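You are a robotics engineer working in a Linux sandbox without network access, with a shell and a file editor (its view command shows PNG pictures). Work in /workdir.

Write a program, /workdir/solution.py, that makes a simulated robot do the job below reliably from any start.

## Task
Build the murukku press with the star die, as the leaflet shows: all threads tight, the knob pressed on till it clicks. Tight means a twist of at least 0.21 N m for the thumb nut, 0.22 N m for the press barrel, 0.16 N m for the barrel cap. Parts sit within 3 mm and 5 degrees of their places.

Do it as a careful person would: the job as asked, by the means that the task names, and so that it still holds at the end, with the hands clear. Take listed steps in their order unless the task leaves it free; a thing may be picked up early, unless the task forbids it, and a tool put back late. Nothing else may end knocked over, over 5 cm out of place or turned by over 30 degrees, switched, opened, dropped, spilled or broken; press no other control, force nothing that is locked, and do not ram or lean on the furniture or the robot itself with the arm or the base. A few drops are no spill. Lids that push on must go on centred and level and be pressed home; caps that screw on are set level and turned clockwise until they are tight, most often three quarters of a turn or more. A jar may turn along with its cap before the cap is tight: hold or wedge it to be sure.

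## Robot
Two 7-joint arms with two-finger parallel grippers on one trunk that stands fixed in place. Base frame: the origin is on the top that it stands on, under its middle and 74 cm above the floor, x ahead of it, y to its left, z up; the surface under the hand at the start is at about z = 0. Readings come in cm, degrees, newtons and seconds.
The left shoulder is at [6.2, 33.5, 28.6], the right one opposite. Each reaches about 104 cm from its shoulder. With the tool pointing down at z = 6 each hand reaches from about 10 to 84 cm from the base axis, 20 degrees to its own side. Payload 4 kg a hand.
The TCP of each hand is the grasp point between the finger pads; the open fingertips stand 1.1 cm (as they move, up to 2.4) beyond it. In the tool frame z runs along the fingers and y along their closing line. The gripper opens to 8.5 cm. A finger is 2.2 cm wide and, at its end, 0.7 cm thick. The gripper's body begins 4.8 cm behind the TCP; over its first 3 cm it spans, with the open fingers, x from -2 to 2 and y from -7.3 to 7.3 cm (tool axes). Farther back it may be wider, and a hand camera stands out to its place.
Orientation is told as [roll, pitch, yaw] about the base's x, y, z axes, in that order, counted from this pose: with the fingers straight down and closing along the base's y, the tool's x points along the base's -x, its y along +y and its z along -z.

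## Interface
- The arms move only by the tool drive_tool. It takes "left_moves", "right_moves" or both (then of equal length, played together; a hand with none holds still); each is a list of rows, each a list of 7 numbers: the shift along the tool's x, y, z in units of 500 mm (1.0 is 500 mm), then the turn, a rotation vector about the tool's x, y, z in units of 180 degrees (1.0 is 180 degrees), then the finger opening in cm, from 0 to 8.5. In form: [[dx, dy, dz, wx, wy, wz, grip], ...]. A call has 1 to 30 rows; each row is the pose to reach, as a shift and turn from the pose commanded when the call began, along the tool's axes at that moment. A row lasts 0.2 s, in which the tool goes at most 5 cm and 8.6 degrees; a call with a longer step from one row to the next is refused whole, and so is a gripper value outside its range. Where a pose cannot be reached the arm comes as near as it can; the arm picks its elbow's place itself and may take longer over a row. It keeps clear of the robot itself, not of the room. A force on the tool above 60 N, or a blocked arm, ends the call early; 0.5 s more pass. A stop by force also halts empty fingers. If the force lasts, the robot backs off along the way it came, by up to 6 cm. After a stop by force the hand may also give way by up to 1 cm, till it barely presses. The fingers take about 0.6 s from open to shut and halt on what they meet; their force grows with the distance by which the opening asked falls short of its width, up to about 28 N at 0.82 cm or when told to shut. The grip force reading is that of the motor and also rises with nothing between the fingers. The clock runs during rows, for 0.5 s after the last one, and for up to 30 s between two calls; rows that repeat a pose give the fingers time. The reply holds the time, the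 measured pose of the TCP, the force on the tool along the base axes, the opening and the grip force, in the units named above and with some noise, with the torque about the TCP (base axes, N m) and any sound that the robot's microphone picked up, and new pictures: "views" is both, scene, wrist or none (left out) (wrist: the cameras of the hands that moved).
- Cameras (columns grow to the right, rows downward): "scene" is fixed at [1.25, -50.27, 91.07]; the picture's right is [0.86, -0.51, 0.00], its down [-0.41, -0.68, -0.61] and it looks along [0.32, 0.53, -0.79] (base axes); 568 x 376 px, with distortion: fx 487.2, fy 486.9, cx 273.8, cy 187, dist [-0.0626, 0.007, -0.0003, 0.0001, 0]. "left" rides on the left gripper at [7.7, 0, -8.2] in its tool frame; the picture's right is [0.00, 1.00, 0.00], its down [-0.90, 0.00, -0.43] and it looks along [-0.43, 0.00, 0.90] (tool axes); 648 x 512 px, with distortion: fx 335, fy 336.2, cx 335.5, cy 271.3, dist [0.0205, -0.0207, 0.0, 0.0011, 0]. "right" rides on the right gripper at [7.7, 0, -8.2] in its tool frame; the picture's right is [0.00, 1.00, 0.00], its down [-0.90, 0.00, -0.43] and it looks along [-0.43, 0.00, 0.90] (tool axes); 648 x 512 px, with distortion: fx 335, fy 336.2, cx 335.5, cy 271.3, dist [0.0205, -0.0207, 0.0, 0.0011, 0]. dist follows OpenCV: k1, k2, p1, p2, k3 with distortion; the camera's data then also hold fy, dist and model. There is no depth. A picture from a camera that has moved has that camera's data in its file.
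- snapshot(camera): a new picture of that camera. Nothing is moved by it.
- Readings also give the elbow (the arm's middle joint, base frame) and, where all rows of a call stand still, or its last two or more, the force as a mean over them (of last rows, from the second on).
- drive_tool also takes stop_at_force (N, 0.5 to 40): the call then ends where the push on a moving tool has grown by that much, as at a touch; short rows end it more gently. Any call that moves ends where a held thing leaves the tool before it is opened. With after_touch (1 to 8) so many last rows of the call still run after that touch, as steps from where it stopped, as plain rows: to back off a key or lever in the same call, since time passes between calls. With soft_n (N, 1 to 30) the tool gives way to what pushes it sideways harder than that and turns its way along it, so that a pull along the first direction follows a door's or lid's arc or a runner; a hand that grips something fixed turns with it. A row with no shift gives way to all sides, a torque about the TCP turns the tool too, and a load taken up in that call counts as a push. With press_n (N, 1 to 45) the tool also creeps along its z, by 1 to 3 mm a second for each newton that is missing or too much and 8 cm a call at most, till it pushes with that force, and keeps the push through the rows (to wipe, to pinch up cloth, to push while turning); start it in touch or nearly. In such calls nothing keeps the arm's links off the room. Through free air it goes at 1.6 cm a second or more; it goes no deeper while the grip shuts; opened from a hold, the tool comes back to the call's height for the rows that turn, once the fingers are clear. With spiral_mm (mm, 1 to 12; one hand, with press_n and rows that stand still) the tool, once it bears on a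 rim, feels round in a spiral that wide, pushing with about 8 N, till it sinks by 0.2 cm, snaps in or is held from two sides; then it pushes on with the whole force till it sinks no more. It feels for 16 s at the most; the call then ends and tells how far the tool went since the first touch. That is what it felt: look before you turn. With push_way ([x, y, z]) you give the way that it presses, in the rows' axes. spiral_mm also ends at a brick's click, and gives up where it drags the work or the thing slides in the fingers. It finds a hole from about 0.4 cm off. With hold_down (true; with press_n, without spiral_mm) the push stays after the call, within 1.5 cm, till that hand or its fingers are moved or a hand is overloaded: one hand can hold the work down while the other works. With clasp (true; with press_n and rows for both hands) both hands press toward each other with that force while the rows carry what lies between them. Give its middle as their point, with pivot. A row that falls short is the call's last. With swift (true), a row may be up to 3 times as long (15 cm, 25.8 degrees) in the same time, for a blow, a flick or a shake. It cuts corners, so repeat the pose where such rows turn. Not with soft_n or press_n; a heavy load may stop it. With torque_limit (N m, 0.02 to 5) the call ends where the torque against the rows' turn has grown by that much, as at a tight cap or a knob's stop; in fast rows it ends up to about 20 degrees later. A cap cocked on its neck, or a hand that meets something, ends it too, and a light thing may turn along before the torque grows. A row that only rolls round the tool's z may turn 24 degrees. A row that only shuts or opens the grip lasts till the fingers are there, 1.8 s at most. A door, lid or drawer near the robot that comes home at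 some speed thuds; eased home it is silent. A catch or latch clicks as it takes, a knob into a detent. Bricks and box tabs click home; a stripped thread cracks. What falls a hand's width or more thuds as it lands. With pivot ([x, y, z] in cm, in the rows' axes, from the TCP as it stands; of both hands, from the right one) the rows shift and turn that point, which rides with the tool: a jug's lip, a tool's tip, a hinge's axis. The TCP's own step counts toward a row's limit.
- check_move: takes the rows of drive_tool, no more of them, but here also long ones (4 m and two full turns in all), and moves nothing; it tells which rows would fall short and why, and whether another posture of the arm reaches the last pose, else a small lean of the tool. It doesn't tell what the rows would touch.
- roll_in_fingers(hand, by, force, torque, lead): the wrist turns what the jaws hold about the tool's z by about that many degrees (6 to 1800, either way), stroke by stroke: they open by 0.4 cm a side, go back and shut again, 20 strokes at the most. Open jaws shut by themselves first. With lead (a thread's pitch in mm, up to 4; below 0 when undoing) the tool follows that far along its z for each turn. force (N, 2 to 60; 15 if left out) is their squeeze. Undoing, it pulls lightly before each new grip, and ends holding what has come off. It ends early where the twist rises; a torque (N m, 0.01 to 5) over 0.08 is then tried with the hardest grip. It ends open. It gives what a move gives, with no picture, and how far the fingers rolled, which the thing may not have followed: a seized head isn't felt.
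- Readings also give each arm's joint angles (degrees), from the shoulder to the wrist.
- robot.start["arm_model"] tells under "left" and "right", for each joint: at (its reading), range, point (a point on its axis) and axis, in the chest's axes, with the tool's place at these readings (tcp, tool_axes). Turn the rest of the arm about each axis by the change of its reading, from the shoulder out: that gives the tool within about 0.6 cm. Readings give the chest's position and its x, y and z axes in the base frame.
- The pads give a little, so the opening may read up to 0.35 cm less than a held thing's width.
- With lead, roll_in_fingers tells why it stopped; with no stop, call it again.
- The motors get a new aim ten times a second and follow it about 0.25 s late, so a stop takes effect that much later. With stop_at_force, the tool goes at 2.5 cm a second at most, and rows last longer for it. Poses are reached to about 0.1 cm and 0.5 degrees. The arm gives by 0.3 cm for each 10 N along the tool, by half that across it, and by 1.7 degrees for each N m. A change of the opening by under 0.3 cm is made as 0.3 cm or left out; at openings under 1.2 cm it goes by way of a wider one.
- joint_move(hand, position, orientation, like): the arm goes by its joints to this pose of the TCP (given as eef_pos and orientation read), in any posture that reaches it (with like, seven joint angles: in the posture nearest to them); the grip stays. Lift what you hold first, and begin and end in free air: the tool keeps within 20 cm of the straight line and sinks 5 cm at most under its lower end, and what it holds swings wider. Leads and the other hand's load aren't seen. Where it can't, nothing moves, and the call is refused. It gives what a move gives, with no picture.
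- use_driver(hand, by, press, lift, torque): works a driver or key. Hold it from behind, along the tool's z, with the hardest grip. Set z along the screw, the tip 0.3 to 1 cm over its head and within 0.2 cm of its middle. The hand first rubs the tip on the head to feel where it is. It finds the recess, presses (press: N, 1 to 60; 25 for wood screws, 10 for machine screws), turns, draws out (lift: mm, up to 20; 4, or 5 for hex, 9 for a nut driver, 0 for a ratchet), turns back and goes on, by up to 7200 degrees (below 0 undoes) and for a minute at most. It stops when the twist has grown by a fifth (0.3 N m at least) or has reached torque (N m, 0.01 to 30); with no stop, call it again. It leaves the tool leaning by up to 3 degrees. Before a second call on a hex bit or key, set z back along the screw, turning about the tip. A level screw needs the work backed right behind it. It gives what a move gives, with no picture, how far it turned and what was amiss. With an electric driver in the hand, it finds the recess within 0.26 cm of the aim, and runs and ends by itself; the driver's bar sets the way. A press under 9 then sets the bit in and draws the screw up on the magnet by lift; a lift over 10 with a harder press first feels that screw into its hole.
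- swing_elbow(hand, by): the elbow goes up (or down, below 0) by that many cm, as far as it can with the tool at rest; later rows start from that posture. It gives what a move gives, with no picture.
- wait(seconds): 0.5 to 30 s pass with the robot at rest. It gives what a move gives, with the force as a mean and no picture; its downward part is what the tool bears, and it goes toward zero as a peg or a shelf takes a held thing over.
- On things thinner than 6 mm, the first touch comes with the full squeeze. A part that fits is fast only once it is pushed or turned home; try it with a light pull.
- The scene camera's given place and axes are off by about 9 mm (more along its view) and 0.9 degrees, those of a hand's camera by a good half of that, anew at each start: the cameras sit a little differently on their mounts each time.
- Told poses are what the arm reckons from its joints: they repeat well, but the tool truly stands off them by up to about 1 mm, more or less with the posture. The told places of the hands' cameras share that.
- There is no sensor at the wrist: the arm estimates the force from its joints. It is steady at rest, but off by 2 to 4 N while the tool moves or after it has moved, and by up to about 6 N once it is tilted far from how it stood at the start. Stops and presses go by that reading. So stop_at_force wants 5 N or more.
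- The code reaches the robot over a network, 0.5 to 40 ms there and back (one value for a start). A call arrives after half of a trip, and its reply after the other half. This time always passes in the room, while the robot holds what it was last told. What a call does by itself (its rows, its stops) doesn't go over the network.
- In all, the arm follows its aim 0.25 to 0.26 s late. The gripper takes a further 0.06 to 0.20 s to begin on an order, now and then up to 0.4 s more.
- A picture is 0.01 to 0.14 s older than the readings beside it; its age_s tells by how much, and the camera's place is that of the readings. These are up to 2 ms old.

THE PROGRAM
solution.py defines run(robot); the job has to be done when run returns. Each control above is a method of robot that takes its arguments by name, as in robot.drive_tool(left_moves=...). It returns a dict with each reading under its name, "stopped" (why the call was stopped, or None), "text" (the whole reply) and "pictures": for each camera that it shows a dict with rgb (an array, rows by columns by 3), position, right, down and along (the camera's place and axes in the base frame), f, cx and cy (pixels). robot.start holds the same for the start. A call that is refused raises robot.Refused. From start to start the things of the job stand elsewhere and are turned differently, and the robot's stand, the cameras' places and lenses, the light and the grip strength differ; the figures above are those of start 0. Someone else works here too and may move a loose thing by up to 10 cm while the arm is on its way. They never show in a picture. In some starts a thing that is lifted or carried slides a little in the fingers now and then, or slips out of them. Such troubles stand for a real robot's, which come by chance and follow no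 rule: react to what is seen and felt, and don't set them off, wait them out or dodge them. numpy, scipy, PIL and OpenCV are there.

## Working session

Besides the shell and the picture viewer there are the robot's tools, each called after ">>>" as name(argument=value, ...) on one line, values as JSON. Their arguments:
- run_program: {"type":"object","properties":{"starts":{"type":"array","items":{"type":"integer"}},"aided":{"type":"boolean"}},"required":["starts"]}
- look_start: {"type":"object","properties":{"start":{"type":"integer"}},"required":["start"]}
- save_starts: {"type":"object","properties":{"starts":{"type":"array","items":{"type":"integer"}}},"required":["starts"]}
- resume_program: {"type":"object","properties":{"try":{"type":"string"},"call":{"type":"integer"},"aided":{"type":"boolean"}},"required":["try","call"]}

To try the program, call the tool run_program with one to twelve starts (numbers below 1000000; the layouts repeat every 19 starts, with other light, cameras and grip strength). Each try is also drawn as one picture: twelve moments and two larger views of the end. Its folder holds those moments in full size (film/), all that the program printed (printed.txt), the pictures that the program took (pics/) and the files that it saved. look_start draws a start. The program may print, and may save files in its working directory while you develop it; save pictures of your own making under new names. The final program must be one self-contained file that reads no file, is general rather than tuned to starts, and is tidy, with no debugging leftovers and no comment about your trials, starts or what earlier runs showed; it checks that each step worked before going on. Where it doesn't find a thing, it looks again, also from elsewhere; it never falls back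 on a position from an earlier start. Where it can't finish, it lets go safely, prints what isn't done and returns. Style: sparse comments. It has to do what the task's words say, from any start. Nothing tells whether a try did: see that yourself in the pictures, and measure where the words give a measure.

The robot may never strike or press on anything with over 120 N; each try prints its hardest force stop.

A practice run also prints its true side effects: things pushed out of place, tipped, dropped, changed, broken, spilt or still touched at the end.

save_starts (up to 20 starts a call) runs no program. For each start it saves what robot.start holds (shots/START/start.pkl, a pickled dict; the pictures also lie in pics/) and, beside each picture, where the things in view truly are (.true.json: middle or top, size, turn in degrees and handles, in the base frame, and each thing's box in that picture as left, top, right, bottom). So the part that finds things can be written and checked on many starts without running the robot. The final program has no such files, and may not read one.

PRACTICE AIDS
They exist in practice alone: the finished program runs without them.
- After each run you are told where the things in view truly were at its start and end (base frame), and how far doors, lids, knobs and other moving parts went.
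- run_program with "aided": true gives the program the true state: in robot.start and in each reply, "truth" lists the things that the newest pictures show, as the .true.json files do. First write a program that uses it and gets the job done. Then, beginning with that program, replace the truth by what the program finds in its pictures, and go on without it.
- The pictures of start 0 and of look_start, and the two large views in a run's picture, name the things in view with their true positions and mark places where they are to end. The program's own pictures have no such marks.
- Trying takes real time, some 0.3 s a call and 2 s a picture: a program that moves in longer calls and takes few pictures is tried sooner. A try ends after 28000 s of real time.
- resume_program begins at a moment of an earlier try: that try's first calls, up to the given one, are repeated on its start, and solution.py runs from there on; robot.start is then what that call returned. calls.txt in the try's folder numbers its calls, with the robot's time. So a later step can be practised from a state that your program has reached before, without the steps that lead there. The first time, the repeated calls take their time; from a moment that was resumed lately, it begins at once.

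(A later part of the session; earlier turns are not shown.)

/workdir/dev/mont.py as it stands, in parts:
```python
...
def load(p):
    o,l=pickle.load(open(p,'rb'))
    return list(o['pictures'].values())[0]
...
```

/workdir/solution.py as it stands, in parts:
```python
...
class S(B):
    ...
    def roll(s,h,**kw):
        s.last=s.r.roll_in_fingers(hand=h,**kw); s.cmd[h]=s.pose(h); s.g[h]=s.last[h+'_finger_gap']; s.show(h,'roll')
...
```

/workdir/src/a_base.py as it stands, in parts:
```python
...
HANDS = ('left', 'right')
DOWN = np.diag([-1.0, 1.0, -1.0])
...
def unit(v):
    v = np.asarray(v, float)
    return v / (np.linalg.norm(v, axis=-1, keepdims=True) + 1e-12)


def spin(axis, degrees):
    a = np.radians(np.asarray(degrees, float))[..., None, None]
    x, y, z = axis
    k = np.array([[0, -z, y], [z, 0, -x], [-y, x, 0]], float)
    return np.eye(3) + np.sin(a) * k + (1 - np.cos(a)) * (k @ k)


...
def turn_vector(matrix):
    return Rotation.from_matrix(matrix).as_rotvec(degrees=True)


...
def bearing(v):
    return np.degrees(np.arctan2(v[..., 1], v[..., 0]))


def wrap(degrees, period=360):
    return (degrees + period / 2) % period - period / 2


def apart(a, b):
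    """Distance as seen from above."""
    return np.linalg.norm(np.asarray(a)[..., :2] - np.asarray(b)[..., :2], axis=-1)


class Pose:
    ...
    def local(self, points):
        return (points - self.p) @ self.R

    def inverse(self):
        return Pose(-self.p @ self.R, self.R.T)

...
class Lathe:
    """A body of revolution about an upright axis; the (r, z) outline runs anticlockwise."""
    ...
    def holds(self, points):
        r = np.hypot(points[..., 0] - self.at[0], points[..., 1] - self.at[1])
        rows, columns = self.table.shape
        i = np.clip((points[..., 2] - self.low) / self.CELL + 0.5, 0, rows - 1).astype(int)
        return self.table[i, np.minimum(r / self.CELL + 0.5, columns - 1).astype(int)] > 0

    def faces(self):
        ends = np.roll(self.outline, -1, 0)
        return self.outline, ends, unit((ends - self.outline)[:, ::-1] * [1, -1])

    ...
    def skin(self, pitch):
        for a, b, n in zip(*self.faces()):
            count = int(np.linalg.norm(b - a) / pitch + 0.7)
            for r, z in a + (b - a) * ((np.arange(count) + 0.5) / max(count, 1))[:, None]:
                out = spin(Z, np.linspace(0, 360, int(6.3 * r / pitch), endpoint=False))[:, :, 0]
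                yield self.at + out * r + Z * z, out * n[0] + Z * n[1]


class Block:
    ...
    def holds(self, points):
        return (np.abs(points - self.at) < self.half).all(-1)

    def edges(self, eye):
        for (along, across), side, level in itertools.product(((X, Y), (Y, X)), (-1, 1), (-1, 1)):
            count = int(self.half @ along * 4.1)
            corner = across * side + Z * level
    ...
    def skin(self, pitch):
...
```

View /workdir/my/a.jpg

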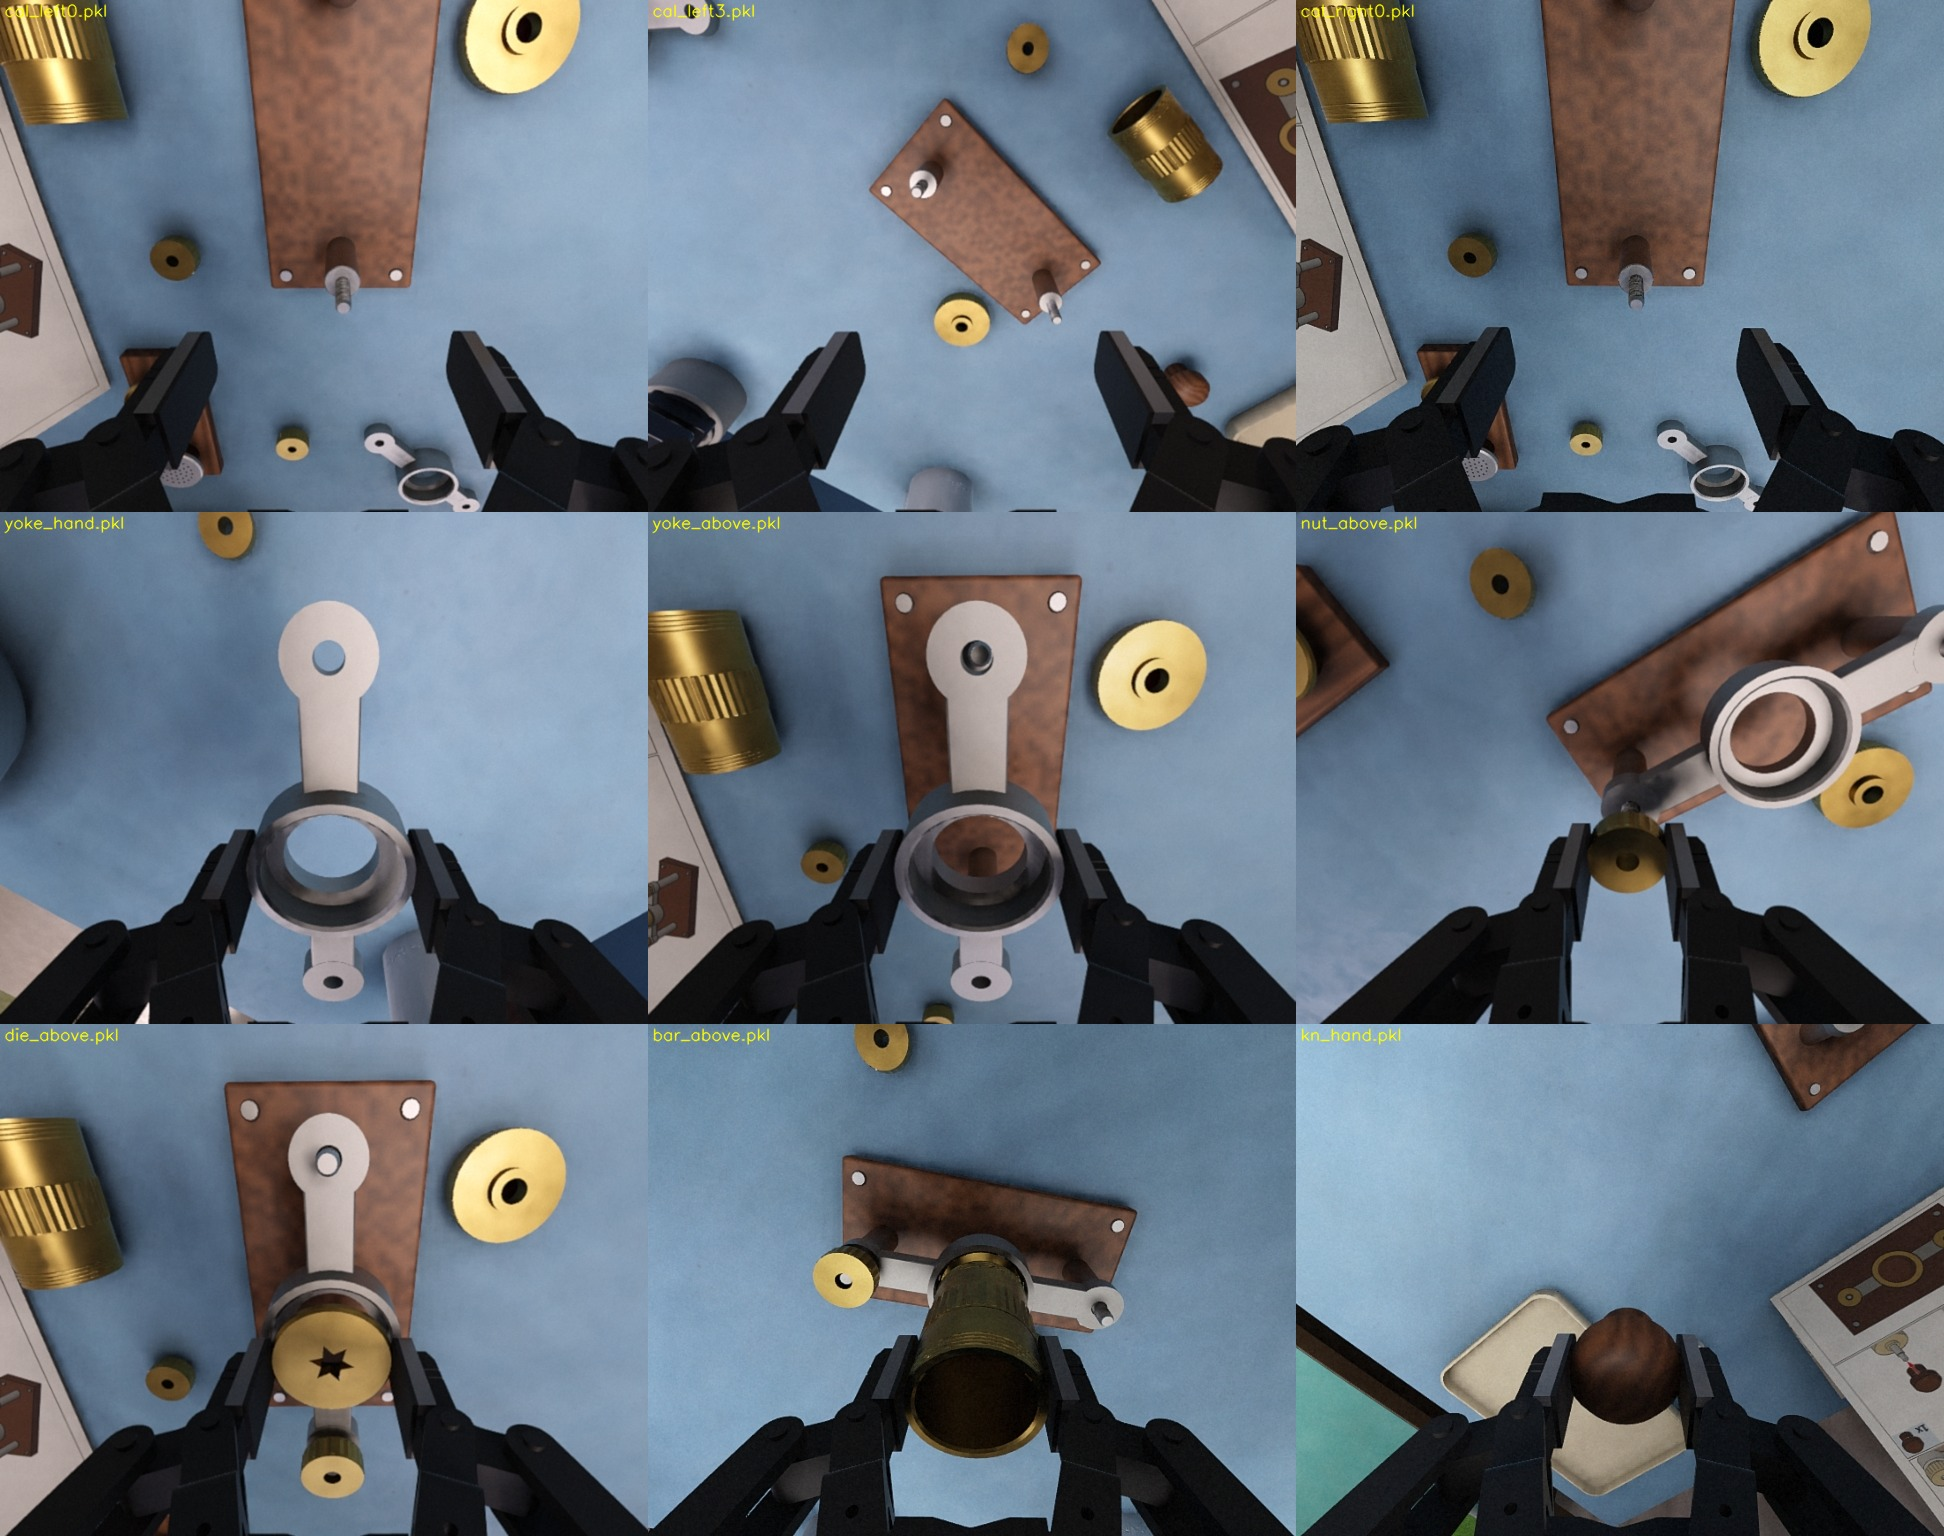

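View /workdir/my/b.jpg

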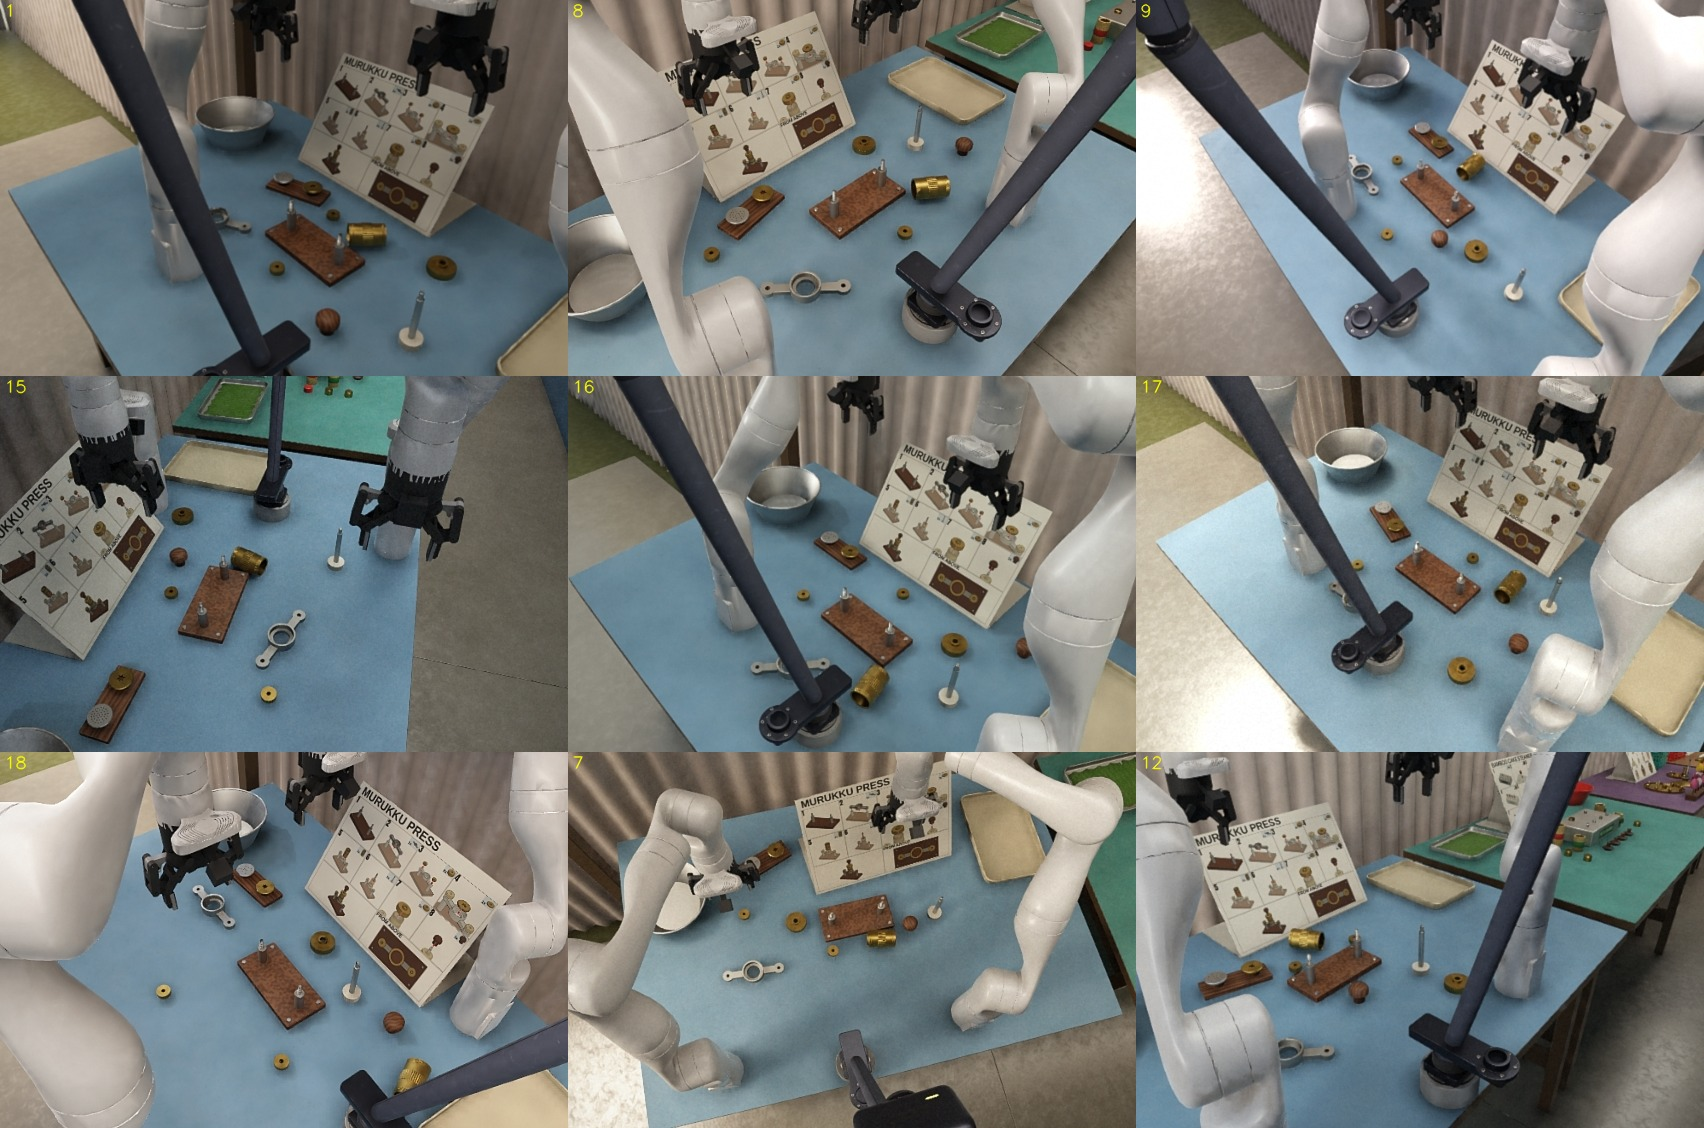

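```bash
cd /workdir; python3 - <<'E'
exec(open('src/a_base.py').read())
import pickle
np.set_printoptions(precision=2,suppress=True,linewidth=200)
for s in range(19):
    st=pickle.load(open(f'shots/{s}/start.pkl','rb'))
    out=[]
    for h in HANDS:
        T=Pose(st[h+'_eef_pos'],Rotation.from_euler('xyz',st[h+'_orientation'],degrees=True).as_matrix()@DOWN)
        p=st['pictures'][h]
        out+=[T.p.round(0),np.round(st[h+'_elbow']),T.local(np.array(p['position'])),(T.R.T@np.array(p['along'])),round(p['f']),p['rgb'].shape[:2]]
    print(s,*out)
print({k:v for k,v in st['pictures']['left'].items() if k!='rgb'})
print(st['arm_model']['left']); print(st.keys())
E
cat runs/008_start0/calls.txt | cut -c1-160 | head -30
```

```text
0 [45.  7. 38.] [21. 27. 67.] [ 7.69  0.05 -8.18] [-0.43  0.    0.9 ] 335 (512, 648) [ 45. -31.  29.] [ 23. -53.  61.] [ 7.65 -0.05 -8.3 ] [-0.43  0.    0.9 ] 335 (512, 648)
1 [41. 48. 32.] [15. 31. 70.] [ 7.71 -0.02 -8.19] [-0.43 -0.    0.9 ] 335 (512, 648) [38.  2. 38.] [ 17. -22.  68.] [ 7.72  0.06 -8.25] [-0.43 -0.    0.9 ] 335 (512, 648)
2 [46. 53. 34.] [22. 33. 68.] [ 7.69 -0.   -8.18] [-0.43 -0.    0.9 ] 335 (512, 648) [37.  4. 33.] [ 17. -19.  67.] [ 7.74 -0.02 -8.24] [-0.43 -0.    0.9 ] 335 (512, 648)
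3 [35. 13. 38.] [11. 33. 70.] [ 7.79  0.04 -8.13] [-0.43  0.    0.9 ] 335 (512, 648) [ 36. -11.  36.] [ 12. -31.  70.] [ 7.66 -0.04 -8.23] [-0.43  0.    0.9 ] 335 (512, 648)
4 [43. 15. 34.] [18. 33. 69.] [ 7.69 -0.03 -8.22] [-0.43 -0.    0.9 ] 335 (512, 648) [ 43. -17.  32.] [ 19. -37.  68.] [ 7.72  0.06 -8.28] [-0.43  0.    0.9 ] 335 (512, 648)
5 [42. 18. 34.] [16. 35. 69.] [ 7.7   0.03 -8.22] [-0.43 -0.    0.9 ] 335 (512, 648) [ 43. -16.  35.] [ 18. -35.  69.] [ 7.6   0.01 -8.23] [-0.43 -0.    0.9 ] 335 (512, 648)
6 [45.  8. 37.] [21. 28. 68.] [ 7.74 -0.   -8.18] [-0.43  0.    0.9 ] 335 (512, 648) [ 48. -25.  28.] [ 25. -45.  64.] [ 7.68  0.07 -8.27] [-0.43  0.    0.9 ] 335 (512, 648)
7 [42. 19. 31.] [15. 35. 70.] [ 7.67  0.01 -8.19] [-0.43 -0.    0.9 ] 335 (512, 648) [ 49. -23.  29.] [ 26. -43.  64.] [ 7.73 -0.02 -8.22] [-0.43 -0.    0.9 ] 335 (512, 648)
8 [45.  9. 28.] [23. 30. 67.] [ 7.65  0.02 -8.17] [-0.43  0.    0.9 ] 335 (512, 648) [ 45. -31.  27.] [ 24. -54.  61.] [ 7.68 -0.05 -8.28] [-0.43  0.    0.9 ] 335 (512, 648)
9 [44. 47. 30.] [20. 28. 68.] [ 7.74 -0.02 -8.21] [-0.43 -0.    0.9 ] 335 (512, 648) [38.  1. 37.] [ 17. -22.  68.] [ 7.7   0.04 -8.26] [-0.43  0.    0.9 ] 335 (512, 648)
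10 [54.  1. 32.] [30. 21. 61.] [ 7.67  0.02 -8.21] [-0.43 -0.    0.9 ] 335 (512, 648) [ 53. -43.  30.] [ 27. -26.  64.] [ 7.64 -0.06 -8.27] [-0.43 -0.    0.9 ] 335 (512, 648)
11 [45. 10. 29.] [22. 30. 67.] [ 7.66  0.03 -8.19] [-0.43 -0.    0.9 ] 335 (512, 648) [ 52. -41.  32.] [ 25. -25.  65.] [ 7.7  -0.05 -8.27] [-0.43 -0.    0.9 ] 335 (512, 648)
12 [54.  8. 32.] [29. 27. 63.] [ 7.72 -0.02 -8.18] [-0.43  0.    0.9 ] 335 (512, 648) [ 34. -31.  38.] [  8. -48.  68.] [ 7.7   0.08 -8.24] [-0.43 -0.    0.9 ] 335 (512, 648)
13 [44. 13. 27.] [21. 33. 68.] [ 7.66 -0.01 -8.2 ] [-0.43  0.    0.9 ] 335 (512, 648) [ 46. -29.  32.] [ 22. -48.  64.] [ 7.77 -0.01 -8.25] [-0.43  0.    0.9 ] 335 (512, 648)
14 [46.  2. 37.] [23. 24. 66.] [ 7.71 -0.03 -8.18] [-0.43  0.    0.9 ] 335 (512, 648) [ 35. -30.  38.] [ 14. -53.  65.] [ 7.67  0.06 -8.28] [-0.43  0.    0.9 ] 335 (512, 648)
15 [45. 30. 36.] [17. 45. 68.] [ 7.68 -0.05 -8.2 ] [-0.43  0.    0.9 ] 335 (512, 648) [ 44. -14.  34.] [ 20. -34.  68.] [ 7.73  0.05 -8.27] [-0.43  0.    0.9 ] 335 (512, 648)
16 [52. 42. 30.] [27. 24. 64.] [ 7.75  0.01 -8.15] [-0.43  0.    0.9 ] 335 (512, 648) [37. -3. 34.] [ 16. -26.  69.] [ 7.63 -0.01 -8.24] [-0.43  0.    0.9 ] 335 (512, 648)
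17 [34. 15. 37.] [ 8. 33. 71.] [ 7.68  0.02 -8.2 ] [-0.43 -0.    0.9 ] 335 (512, 648) [ 36. -11.  38.] [ 12. -32.  70.] [ 7.64 -0.05 -8.27] [-0.43 -0.    0.9 ] 335 (512, 648)
18 [36. 10. 37.] [13. 30. 70.] [ 7.64 -0.01 -8.2 ] [-0.43 -0.    0.9 ] 335 (512, 648) [ 49. -23.  29.] [ 26. -43.  64.] [ 7.78 -0.05 -8.3 ] [-0.43 -0.    0.9 ] 335 (512, 648)
{'position': array([28.61,  9.81, 45.45]), 'right': array([-0.,  1., -0.]), 'down': array([0.9 , 0.  , 0.43]), 'along': array([ 0.43, -0.  , -0.9 ]), 'f': 335.0, 'cx': 335.5, 'cy': 271.3, 'fy': 336.2, 'dist': array([ 0.02, -0.02,  0.  ,  0.  ,  0.  ]), 'model': 'radial', 'age_s': 0.036}
{'at': [25.12, 9.89, -14.87, 83.85, 2.46, 86.57, 140.04], 'range': [[-175.0, 175.0], [-126.0, 126.0], [-175.0, 175.0], [2.0, 145.0], [-175.0, 175.0], [-117.0, 117.0], [-175.0, 175.0]], 'point': [[6.0, 33.0, -12.83], [6.23, 33.49, 0.0], [9.77, 32.53, 20.73], [12.64, 30.51, 41.48], [28.19, 16.66, 40.27], [36.28, 9.86, 39.64], [36.26, 9.83, 22.89]], 'axis': [[0.0, 0.0, -1.0], [0.4245, 0.9054, 0.0], [0.1556, -0.0729, 0.9851], [0.6391, 0.7678, -0.0441], [0.7655, -0.6406, -0.0596], [0.6417, 0.767, -0.0012], [-0.0006, -0.001, -1.0]], 'slides': [False, False, False, False, False, False, False], 'tcp': [36.25, 9.82, 8.69], 'tool_axes': [[-1.0, -0.0006, 0.0006], [-0.0006, 1.0, -0.001], [-0.0006, -0.001, -1.0]]}
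dict_keys(['stopped', 'text', 't', 'left_eef_pos', 'left_orientation', 'left_force', 'left_ft_torque', 'left_finger_gap', 'left_finger_force', 'left_joint angles', 'left_elbow', 'right_eef_pos', 'right_orientation', 'right_force', 'right_ft_torque', 'right_finger_gap', 'right_finger_force', 'right_joint angles', 'right_elbow', 'chest position', 'chest axes', 'pictures', 'arm_model'])
1 9.6 s joint_move
2 16.4 s joint_move
3 17.5 s drive_tool
4 19.0 s drive_tool
5 20.5 s drive_tool
6 20.5 s snapshot
7 22.8 s drive_tool
8 23.6 s drive_tool
9 23.6 s snapshot
10 28.2 s drive_tool
11 28.3 s snapshot
12 29.2 s drive_tool
13 30.4 s drive_tool
14 30.4 s snapshot
15 33.3 s drive_tool
16 34.6 s drive_tool
17 36.3 s drive_tool
18 37.4 s drive_tool
19 37.4 s snapshot
20 39.7 s drive_tool
21 40.6 s drive_tool
22 40.7 s snapshot
23 44.9 s drive_tool
24 44.9 s snapshot
25 51.3 s drive_tool
26 51.3 s snapshot
27 101.0 s roll_in_fingers
28 101.0 s snapshot
29 159.4 s roll_in_fingers
30 160.5 s drive_tool
```

```bash
cd /workdir; python3 - <<'E'
s=open('src/a_base.py').read()
s=s.replace('''    def faces(self):''','''    def distance(self, points):
        flat = np.stack([apart(points, self.at), points[..., 2]], -1)[..., None, :] - self.outline
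        sides = np.roll(self.outline, -1, 0) - self.outline
        along = np.clip((flat * sides).sum(-1) / (sides ** 2).sum(-1), 0, 1)[..., None]
        return np.linalg.norm(flat - along * sides, axis=-1).min(-1) * ~self.holds(points)

    def faces(self):''')
s=s.replace('''        return (np.abs(points - self.at) < self.half).all(-1)
''','''        return (np.abs(points - self.at) < self.half).all(-1)

    def distance(self, points):
        return np.linalg.norm(np.maximum(np.abs(points - self.at) - self.half, 0), axis=-1)
''')
open('src/a_base.py','w').write(s.rstrip()+'\n')
E
cat > src/b_parts.py <<'E'


def tube(inner, outer, low, high, x=0.0, y=0.0):
    return Lathe([(inner, low), (outer, low), (outer, high), (inner, high)], x, y)


class Shape:
    """Bodies that belong together, with a coarse cloud of points on their faces."""

    def __init__(self, *bodies):
        self.bodies = bodies
        self.cloud = np.vstack([points for body in bodies for points, _ in body.skin(1.0)])
        self.middle = (self.cloud.min(0) + self.cloud.max(0)) / 2
        self.reach = np.linalg.norm(self.cloud - self.middle, axis=1).max() + 0.8


class Thing:
    def __init__(self, shape, pose=None):
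        self.shape, self.pose = shape, pose

    @property
    def middle(self):
        return self.pose(self.shape.middle)

    def distance(self, points, radii=0.0):
        """From balls to the thing; only a lower bound where that is over 4 cm."""
        gaps = np.linalg.norm(points - self.middle, axis=-1) - self.shape.reach
        near = gaps - radii < 4
        if near.any():
            local = self.pose.local(points[near])
            gaps[near] = np.min([body.distance(local) for body in self.shape.bodies], 0)
        return gaps - radii


MAST = [Thing(Shape(tube(0, 5.3, 0, 9)), Pose([1, 0, 0])),
        Thing(Shape(Block(19, 6.4, 7, 12.5, -1)), Pose()),
        Thing(Shape(Block(4, 4, 0, 85)), Pose([0.5, 0, 10], spin(Y, -13)))]
COLUMN = Shape(tube(0, 5.3, 0, 33))
E
cat > src/d_arm.py <<'E'


# ---------------------------------------------------------------- arms

def fingertips(gap):
    """How far the fingertips stand beyond the TCP."""
    return np.interp(gap, [0, 1, 3, 4.8, 5.7, 7, 8.5], [2.38, 2.42, 2.35, 2.1, 1.92, 1.58, 1.08])


def hand_balls(gap):
    """Balls (x, y, z, radius) in the tool frame that fill the hand."""
    tip, pad = fingertips(gap), gap / 2
    quarter = [(1, 0.1, 0.1, 0.1), (1, 0.65, 0.1, 0.1), (0.4, 0.38, 0.4, 0.38), (0.45, 0.72, 1.3, 0.72),
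               (0.4, 0.8, 2.4, 0.8), (0.3, 0.95, 3.6, 0.95), (0.4, 1.7, 5.2, 1.5)]
    half = [(side * x, pad + y, tip - z, r) for x, y, z, r in quarter for side in (-1, 1)]
    half += [(0, min(pad + 3, 5.2), -5.5, 2), (0, 5, -8, 2.3), (0, 1.8, -7.2, 2.3), (5.5, 2.5, -16, 3.1)]
    body = [(0, 0, -9.5, 3.9), (0, 0, -13, 4), (0, 0, -18, 4.2), (0, 0, -24, 4.4),
            (8.2, 0, -9.4, 2.3), (5, 0, -11, 2.2), (-4.2, 0, -9.5, 2.3)]
    return np.vstack([half, np.array(half) * [1, -1, 1, 1], body])


def carried(balls, p, R):
    """Balls of the tool frame, as they stand at many poses of the tool."""
    centres = balls[:, :3] @ R.transpose(0, 2, 1) + p[:, None]
    return np.concatenate([centres, np.broadcast_to(balls[:, 3:], centres.shape[:2] + (1,))], 2)


class Chain:
    """The kinematics of one arm, for many postures at a time."""
    WRIST = 31.0

    def __init__(self, model, chest):
        self.axes, self.points = unit(model['axis']), np.array(model['point']) + chest
        self.tool = Pose(np.array(model['tcp']) + chest, np.array(model['tool_axes']).T)
        self.low, self.high = np.array(model['range'], float).T
        p, R, points, axes = self.forward(-np.array([model['at']], float))
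        self.tool, self.points, self.axes = Pose(p[0], R[0]), points[0], axes[0]
        self.shoulder = np.append(self.points[0, :2], self.points[1, 2])

    def forward(self, q):
        R, shift, points, axes = np.tile(np.eye(3), (len(q), 1, 1)), 0, [], []
        for point, axis, degrees in zip(self.points, self.axes, q.T):
            points.append(R @ point + shift)
            axes.append(R @ axis)
            R = R @ spin(axis, degrees)
            shift = points[-1] - R @ point
        return R @ self.tool.p + shift, R @ self.tool.R, np.stack(points, 1), np.stack(axes, 1)

    def pose(self, q):
        p, R, _, _ = self.forward(q[None])
        return Pose(p[0], R[0])

    def converge(self, q, goal, steps, free=np.ones(7)):
        for _ in range(steps):
            p, R, points, axes = self.forward(q)
            miss = np.hstack([(goal.p - p) / 30, np.radians(turn_vector(goal.R @ R.transpose(0, 2, 1)))])
            error = np.linalg.norm(miss, axis=1)
            if error.max() < 1e-3:
                break
            J = np.concatenate([np.cross(axes, p[:, None] - points) / 30, axes], 2) * free[:, None]
            step = (J @ np.linalg.solve(J.transpose(0, 2, 1) @ J + 1e-3 * np.eye(6), miss[..., None]))[..., 0]
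            q = q + np.degrees(step / np.maximum(1, np.abs(step).max(1, keepdims=True) / 0.7))
        return q, error < 3e-3

    def slack(self, q):
        """How far the joints are from their limits."""
        return np.minimum(q - self.low, self.high - q).min(-1)

    def solve(self, goal):
        """Postures that reach the goal, those with the elbow straight up first."""
        wrist = goal.p - goal.axis * self.WRIST - self.shoulder
        if not 24.5 < np.linalg.norm(wrist) < 72.5:
            return []
        seeds = [[bearing(wrist) * self.axes[0, 2], 20, swivel, 100, 0, 60, roll]
                 for swivel in (0, -30, 30, -60, 60) for roll in (-90, 90)]
        q, reached = self.converge(np.array(seeds), goal, 14, np.array([1, 1, 0, 1, 1, 1, 1]))
        q = wrap(q)
        q = q[reached & (self.slack(q) > 4)]
        return [a for k, a in enumerate(q) if not k or np.abs(a - q[k - 1]).max() > 5]

    def follow(self, q, shift):
        """The postures on a straight way of the tool, or None where it leaves the reach."""
        start, way = self.pose(q), [q[None]]
        count = int(np.linalg.norm(shift) / 2.5) + 1
        for k in range(count):
            q, reached = self.converge(way[-1], start + shift * (k + 1) / count, 5)
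            if not reached[0] or self.slack(q[0]) < 3:
                return None
            way.append(q)
        return np.vstack(way)

    def links(self, q):
        """Balls that fill the upper arm and the forearm."""
        points = self.forward(q)[2]
        balls = [np.c_[points[:, a] + (points[:, b] - points[:, a]) * share, np.full(len(q), radius)]
                 for a, b, radius in ((1, 3, 5.6), (3, 5, 5.0)) for share in np.linspace(0.2, 1, 5)]
        return np.stack(balls, 1)


class Arm:
    """One arm: its controls, its readings and what it holds."""

    def __init__(self, robot, side, readings):
        self.robot, self.side, self.readings = robot, side, readings
        self.outward = 1 if side == 'left' else -1
        self.chain = Chain(robot.start['arm_model'][side], np.array(robot.start['chest position']))
        self.column = Thing(COLUMN, Pose(self.chain.shoulder * [1, 1, 0]))
        self.aim, self.grip = self.pose, 8.5
        self.eye = np.zeros(6)
        self.load = self.hold = self.parking = None

    def read(self, name):
        return np.array(self.readings[f'{self.side}_{name}'], float)

    @property
    def pose(self):
        return Pose(self.read('eef_pos'),
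                    Rotation.from_euler('xyz', self.read('orientation'), degrees=True).as_matrix() @ DOWN)

    @property
    def joints(self):
        return self.read('joint angles')

    @property
    def gap(self):
        return float(self.read('finger_gap'))

    def balls(self, q, gap=None):
        p, R, _, _ = self.chain.forward(q)
        return np.hstack([carried(hand_balls(self.gap if gap is None else gap), p, R), self.chain.links(q)])

    def call(self, control, **arguments):
        reply = getattr(self.robot, control)(**arguments)
        self.readings.update(reply)
        return reply

    def drive(self, goal=None, grip=None, step=4.0, dwell=0, **options):
        """Moves the tool in a straight line; returns the reply."""
        goal = goal or self.aim
        self.grip = self.grip if grip is None else float(np.clip(grip, 0, 8.5))
        move = self.aim.inverse() @ goal
        twist = turn_vector(move.R)
        count = int(min(max(np.linalg.norm(move.p) / step, np.linalg.norm(twist) / 7) + 1, 30 - dwell))
        shares = np.minimum(np.arange(1, count + dwell + 1) / count, 1)
        rows = [[*(move.p * share / 50).tolist(), *(twist * share / 180).tolist(), self.grip] for share in shares]
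        reply = self.call('drive_tool', **{f'{self.side}_moves': rows}, **options)
        now = self.pose
        if 'spiral_mm' in options or np.linalg.norm(now.p - goal.p) > 0.5 and 'stop_at_force' not in options:
            self.aim = now
        elif 'press_n' in options:
            self.aim = goal + goal.axis * (goal.axis @ (now.p - goal.p))
        elif reply['stopped']:
            way = unit(goal.p - self.aim.p)
            self.aim = goal + way * (way @ (now.p - goal.p))
        else:
            self.aim = goal
        return reply

    def swing(self, q, goal=None):
        """Goes by the joints to the posture q, in which the tool stands at the goal."""
        goal = goal or self.chain.pose(q)
        angles = Rotation.from_matrix(goal.R @ DOWN).as_euler('xyz', degrees=True)
        reply = self.call('joint_move', hand=self.side, position=goal.p.tolist(),
                          orientation=angles.tolist(), like=q.tolist())
        self.aim = self.pose if reply['stopped'] else goal
        return reply
E
cat > src/e_room.py <<'E'


# ---------------------------------------------------------------- ways through the room

class Room:
    """What the arms have to keep clear of."""

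    def __init__(self, arms):
        self.arms, self.things, self.floor = arms, list(MAST), 0.0

    def other(self, arm):
        return self.arms[arm is self.arms[0]]

    def clearance(self, balls, skip=()):
        """For each set of balls, the least gap to the things that stand in the room."""
        gaps = [thing.distance(balls[..., :3], balls[..., 3]).min(-1)
                for thing in self.things if thing.pose and thing not in skip]
        return np.min(gaps, 0)

    def arm_clearance(self, arm, q, gap=None, skip=(), parked=False):
        """The same for an arm in many postures, with the robot's own body and a wider berth for the links."""
        other = self.other(arm)
        balls = arm.balls(q, gap)
        links = balls[..., 3] > 4.1
        balls[..., 3] += links
        stout = balls[:, balls[0, :, 3] > 1.4]
        theirs = other.balls((other.parking if parked else other.joints)[None])[0]
        theirs = theirs[theirs[:, 3] > 0.9]
        between = np.linalg.norm(stout[:, :, None, :3] - theirs[:, :3], axis=-1) - stout[..., 3:] - theirs[:, 3]
        hand = balls[:, :-10]
        return np.min([self.clearance(balls, skip), between.min((1, 2)) - 1.5,
                       other.column.distance(balls[..., :3], balls[..., 3]).min(-1) - 0.7,
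                       arm.column.distance(hand[..., :3], hand[..., 3]).min(-1) - 0.7,
                       (stout[..., 2] - stout[..., 3]).min(-1)], 0)

    def passable(self, arm, a, b):
        count = int((np.abs(b - a) / [2, 2, 3, 3, 5, 4, 8]).max()) + 2
        q = np.linspace(a, b, count)
        p, R, _, _ = arm.chain.forward(q)
        gaps = np.minimum(self.arm_clearance(arm, q, skip=[arm.load]), p[:, 2] - 2.4 - self.floor)
        if arm.load:
            cloud = arm.hold(arm.load.shape.cloud)
            balls = carried(np.c_[cloud, np.full(len(cloud), 0.3)], p, R)
            for rest in (self.clearance(balls, [arm.load]), balls[..., 2].min(-1),
                         *(each.column.distance(balls[..., :3], 0.3).min(-1) for each in self.arms)):
                gaps = np.minimum(gaps, rest)
        return gaps.min() > max(min(1.5, gaps[0] - 0.2, gaps[-1] - 0.2), min(0, gaps[0] - 0.1))

    def routes(self, arm, goal):
        """Lists of postures that lead to the goal posture, the low and direct ones first."""
        ends = arm.joints, goal
        heights = [arm.chain.pose(q).p[2] for q in ends]

        def raised(q, height):
            rise = height - arm.chain.pose(q).p[2]
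            if rise < 1:
                return []
            way = arm.chain.follow(q, Z * rise)
            return None if way is None else [way[-1]]

        def candidates():
            yield []
            levels = [max(heights) + extra for extra in (0, 5, 11, 19, 30)]
            for level in levels:
                up, down = (raised(q, level) for q in ends)
                if up is not None and down is not None:
                    yield from (up, down, up + down)
            for level, turned in itertools.product((22, 34, 44), (0, -35, 35)):
                middle = arm.chain.shoulder * [1, 1, 0] + spin(Z, turned) @ [36, 0, level]
                for via in arm.chain.solve(Pose(middle, spin(Z, turned + 180) @ DOWN))[:1]:
                    via[6] = (ends[0][6] + goal[6]) / 2
                    for extra in (0, 8, 16):
                        up, down = (raised(q, height + extra) or [] for q, height in zip(ends, heights))
                        yield up + [via] + down

        known = {}
        for vias in candidates():
            stops = [ends[0], *vias, goal]
            for a, b in zip(stops, stops[1:]):
                key = a.tobytes(), b.tobytes()
                if key not in known:
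                    known[key] = self.passable(arm, a, b)
                if not known[key]:
                    break
            else:
                yield stops[1:]
E
cat > dev/t_survey.py <<'E'


import pickle, time
def upright(p, camera):
    return Pose(p, spin(Z, camera + 180) @ DOWN)
def run(robot):
    T0=time.time()
    rd=dict(robot.start); arms=[Arm(robot,s,rd) for s in HANDS]; room=Room(arms); room.floor=26
    out=[]
    def travel(arm,pose):
        for q in arm.chain.solve(pose):
            for route in room.routes(arm,q):
                for v in route:
                    r=arm.swing(v,pose if v is q else None)
                    print(arm.side,'t',r['t'],round(time.time()-T0),r['stopped'],len(route),np.round(arm.joints-v,1),np.round(arm.joints))
                return True
        print('no way',pose.p)
    def look(arm):
        arm.call('wait',seconds=0.5); o=robot.snapshot(camera=arm.side)
        out.append((o['pictures'][arm.side],arm.side,{k:v for k,v in rd.items() if k not in('pictures','text')},o.get('truth')))
    for arm in sorted(arms,key=lambda a:a.outward*a.pose.p[1]):
        s=arm.outward
        if arm.aim.p[2]<34: arm.drive(arm.aim+Z*(34-arm.aim.p[2]))
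        for y,cam in ((26,-90),(24,0),(16,90)):
            if travel(arm,upright([38,y*s,45],cam*s)): look(arm)
        travel(arm,upright([38,30*s,50],0))
    pickle.dump((out,robot.start['arm_model'],robot.start['chest position']),open('survey.pkl','wb'))
    print('done',rd['t'],time.time()-T0,time.time())
E
cat src/a_base.py src/b_parts.py src/d_arm.py src/e_room.py dev/t_survey.py > solution.py
cat > dev/mock.py <<'E'
import pickle, numpy as np
from scipy.spatial.transform import Rotation
class Mock:
    class Refused(Exception): pass
    def __init__(s,G,n):
        s.G=G; s.start=pickle.load(open(f'/workdir/shots/{n}/start.pkl','rb')); s.t=0; s.n=0
        s.C={h:G['Chain'](s.start['arm_model'][h],np.array(s.start['chest position'])) for h in('left','right')}
        s.q={h:np.array(s.start[h+'_joint angles'],float) for h in s.C}; s.gap={h:8.5 for h in s.C}; s.log=[]
        s.cmd={h:s.C[h].pose(s.q[h]) for h in s.C}
        s.start.update(s.reply())
    def reply(s,stopped=None,**k):
        o=dict(t=round(s.t,1),stopped=stopped,text='',**k); s.n+=1
        for h in s.C:
            P=s.C[h].pose(s.q[h]); o[h+'_eef_pos']=P.p; o[h+'_orientation']=Rotation.from_matrix(P.R@s.G['DOWN']).as_euler('xyz',degrees=True)
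            o[h+'_joint angles']=s.q[h].copy(); o[h+'_finger_gap']=s.gap[h]; o[h+'_force']=[0,0,0]; o[h+'_finger_force']=0
        return o
    def joint_move(s,hand,position,orientation,like):
        P=s.G['Pose'](position,Rotation.from_euler('xyz',orientation,degrees=True).as_matrix()@s.G['DOWN'])
        q,ok=s.C[hand].converge(np.array([like]),P,30); assert ok[0]
        s.t+=.7+np.abs(q[0]-s.q[hand]).max()/20; s.q[hand]=q[0]; s.cmd[hand]=P; return s.reply()
    def drive_tool(s,left_moves=None,right_moves=None,**k):
        h='left' if left_moves else 'right'; rows=np.array(left_moves or right_moves); assert len(rows)<=30
        d=np.diff(np.vstack([np.zeros(7),rows]),axis=0); assert np.linalg.norm(d[:,:3],axis=1).max()<=.1 and np.linalg.norm(d[:,3:6],axis=1).max()*180<=8.6
        c=s.cmd[h]
        for r in rows:
            P=c@s.G['Pose'](r[:3]*50,s.G['turn'](r[3:6]*180)); q,ok=s.C[h].converge(s.q[h][None],P,10)
            if not ok[0] or s.C[h].slack(q[0])<0: print('MOCK: fell short',h,P.p,q)
            s.q[h]=q[0]; s.cmd[h]=P; s.t+=.2; s.gap[h]=r[6]
        s.t+=.5; return s.reply()
    def wait(s,seconds): s.t+=seconds; return s.reply()
    def snapshot(s,camera): return dict(pictures={camera:s.start['pictures'][camera]})
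E
mkdir -p /tmp/w; cd /tmp/w; python3 - <<'E' | grep -v ' 1 \[' 
import sys; sys.path.insert(0,'/workdir/dev'); from mock import Mock
G={}; exec(open('/workdir/solution.py').read(),G)
for n in range(19):
    print(n); G['run'](Mock(G,n))
E
```

```text
0
done 48.1 0.05564141273498535 1798485562.1231809
1
done 54.0 0.048645734786987305 1798485562.177157
2
done 53.7 0.048520803451538086 1798485562.233391
3
done 45.8 0.049625396728515625 1798485562.2893684
4
done 47.5 0.049814701080322266 1798485562.3454545
5
done 47.0 0.047954559326171875 1798485562.4005678
6
done 47.0 0.04981851577758789 1798485562.4565527
7
done 48.0 0.05060887336730957 1798485562.5140743
8
done 48.9 0.05133986473083496 1798485562.5709393
9
done 54.2 0.04741501808166504 1798485562.6235669
10
done 55.3 0.04916858673095703 1798485562.6787665
11
done 55.4 0.050235748291015625 1798485562.7344785
12
done 47.5 0.04898715019226074 1798485562.7889435
13
done 48.2 0.048906564712524414 1798485562.843446
14
done 47.3 0.04874157905578613 1798485562.8979607
15
done 47.1 0.047148704528808594 1798485562.9508915
16
done 55.1 0.04991936683654785 1798485563.0067859
17
done 46.0 0.04561781883239746 1798485563.057963
18
done 46.7 0.048033952713012695 1798485563.1113167
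```

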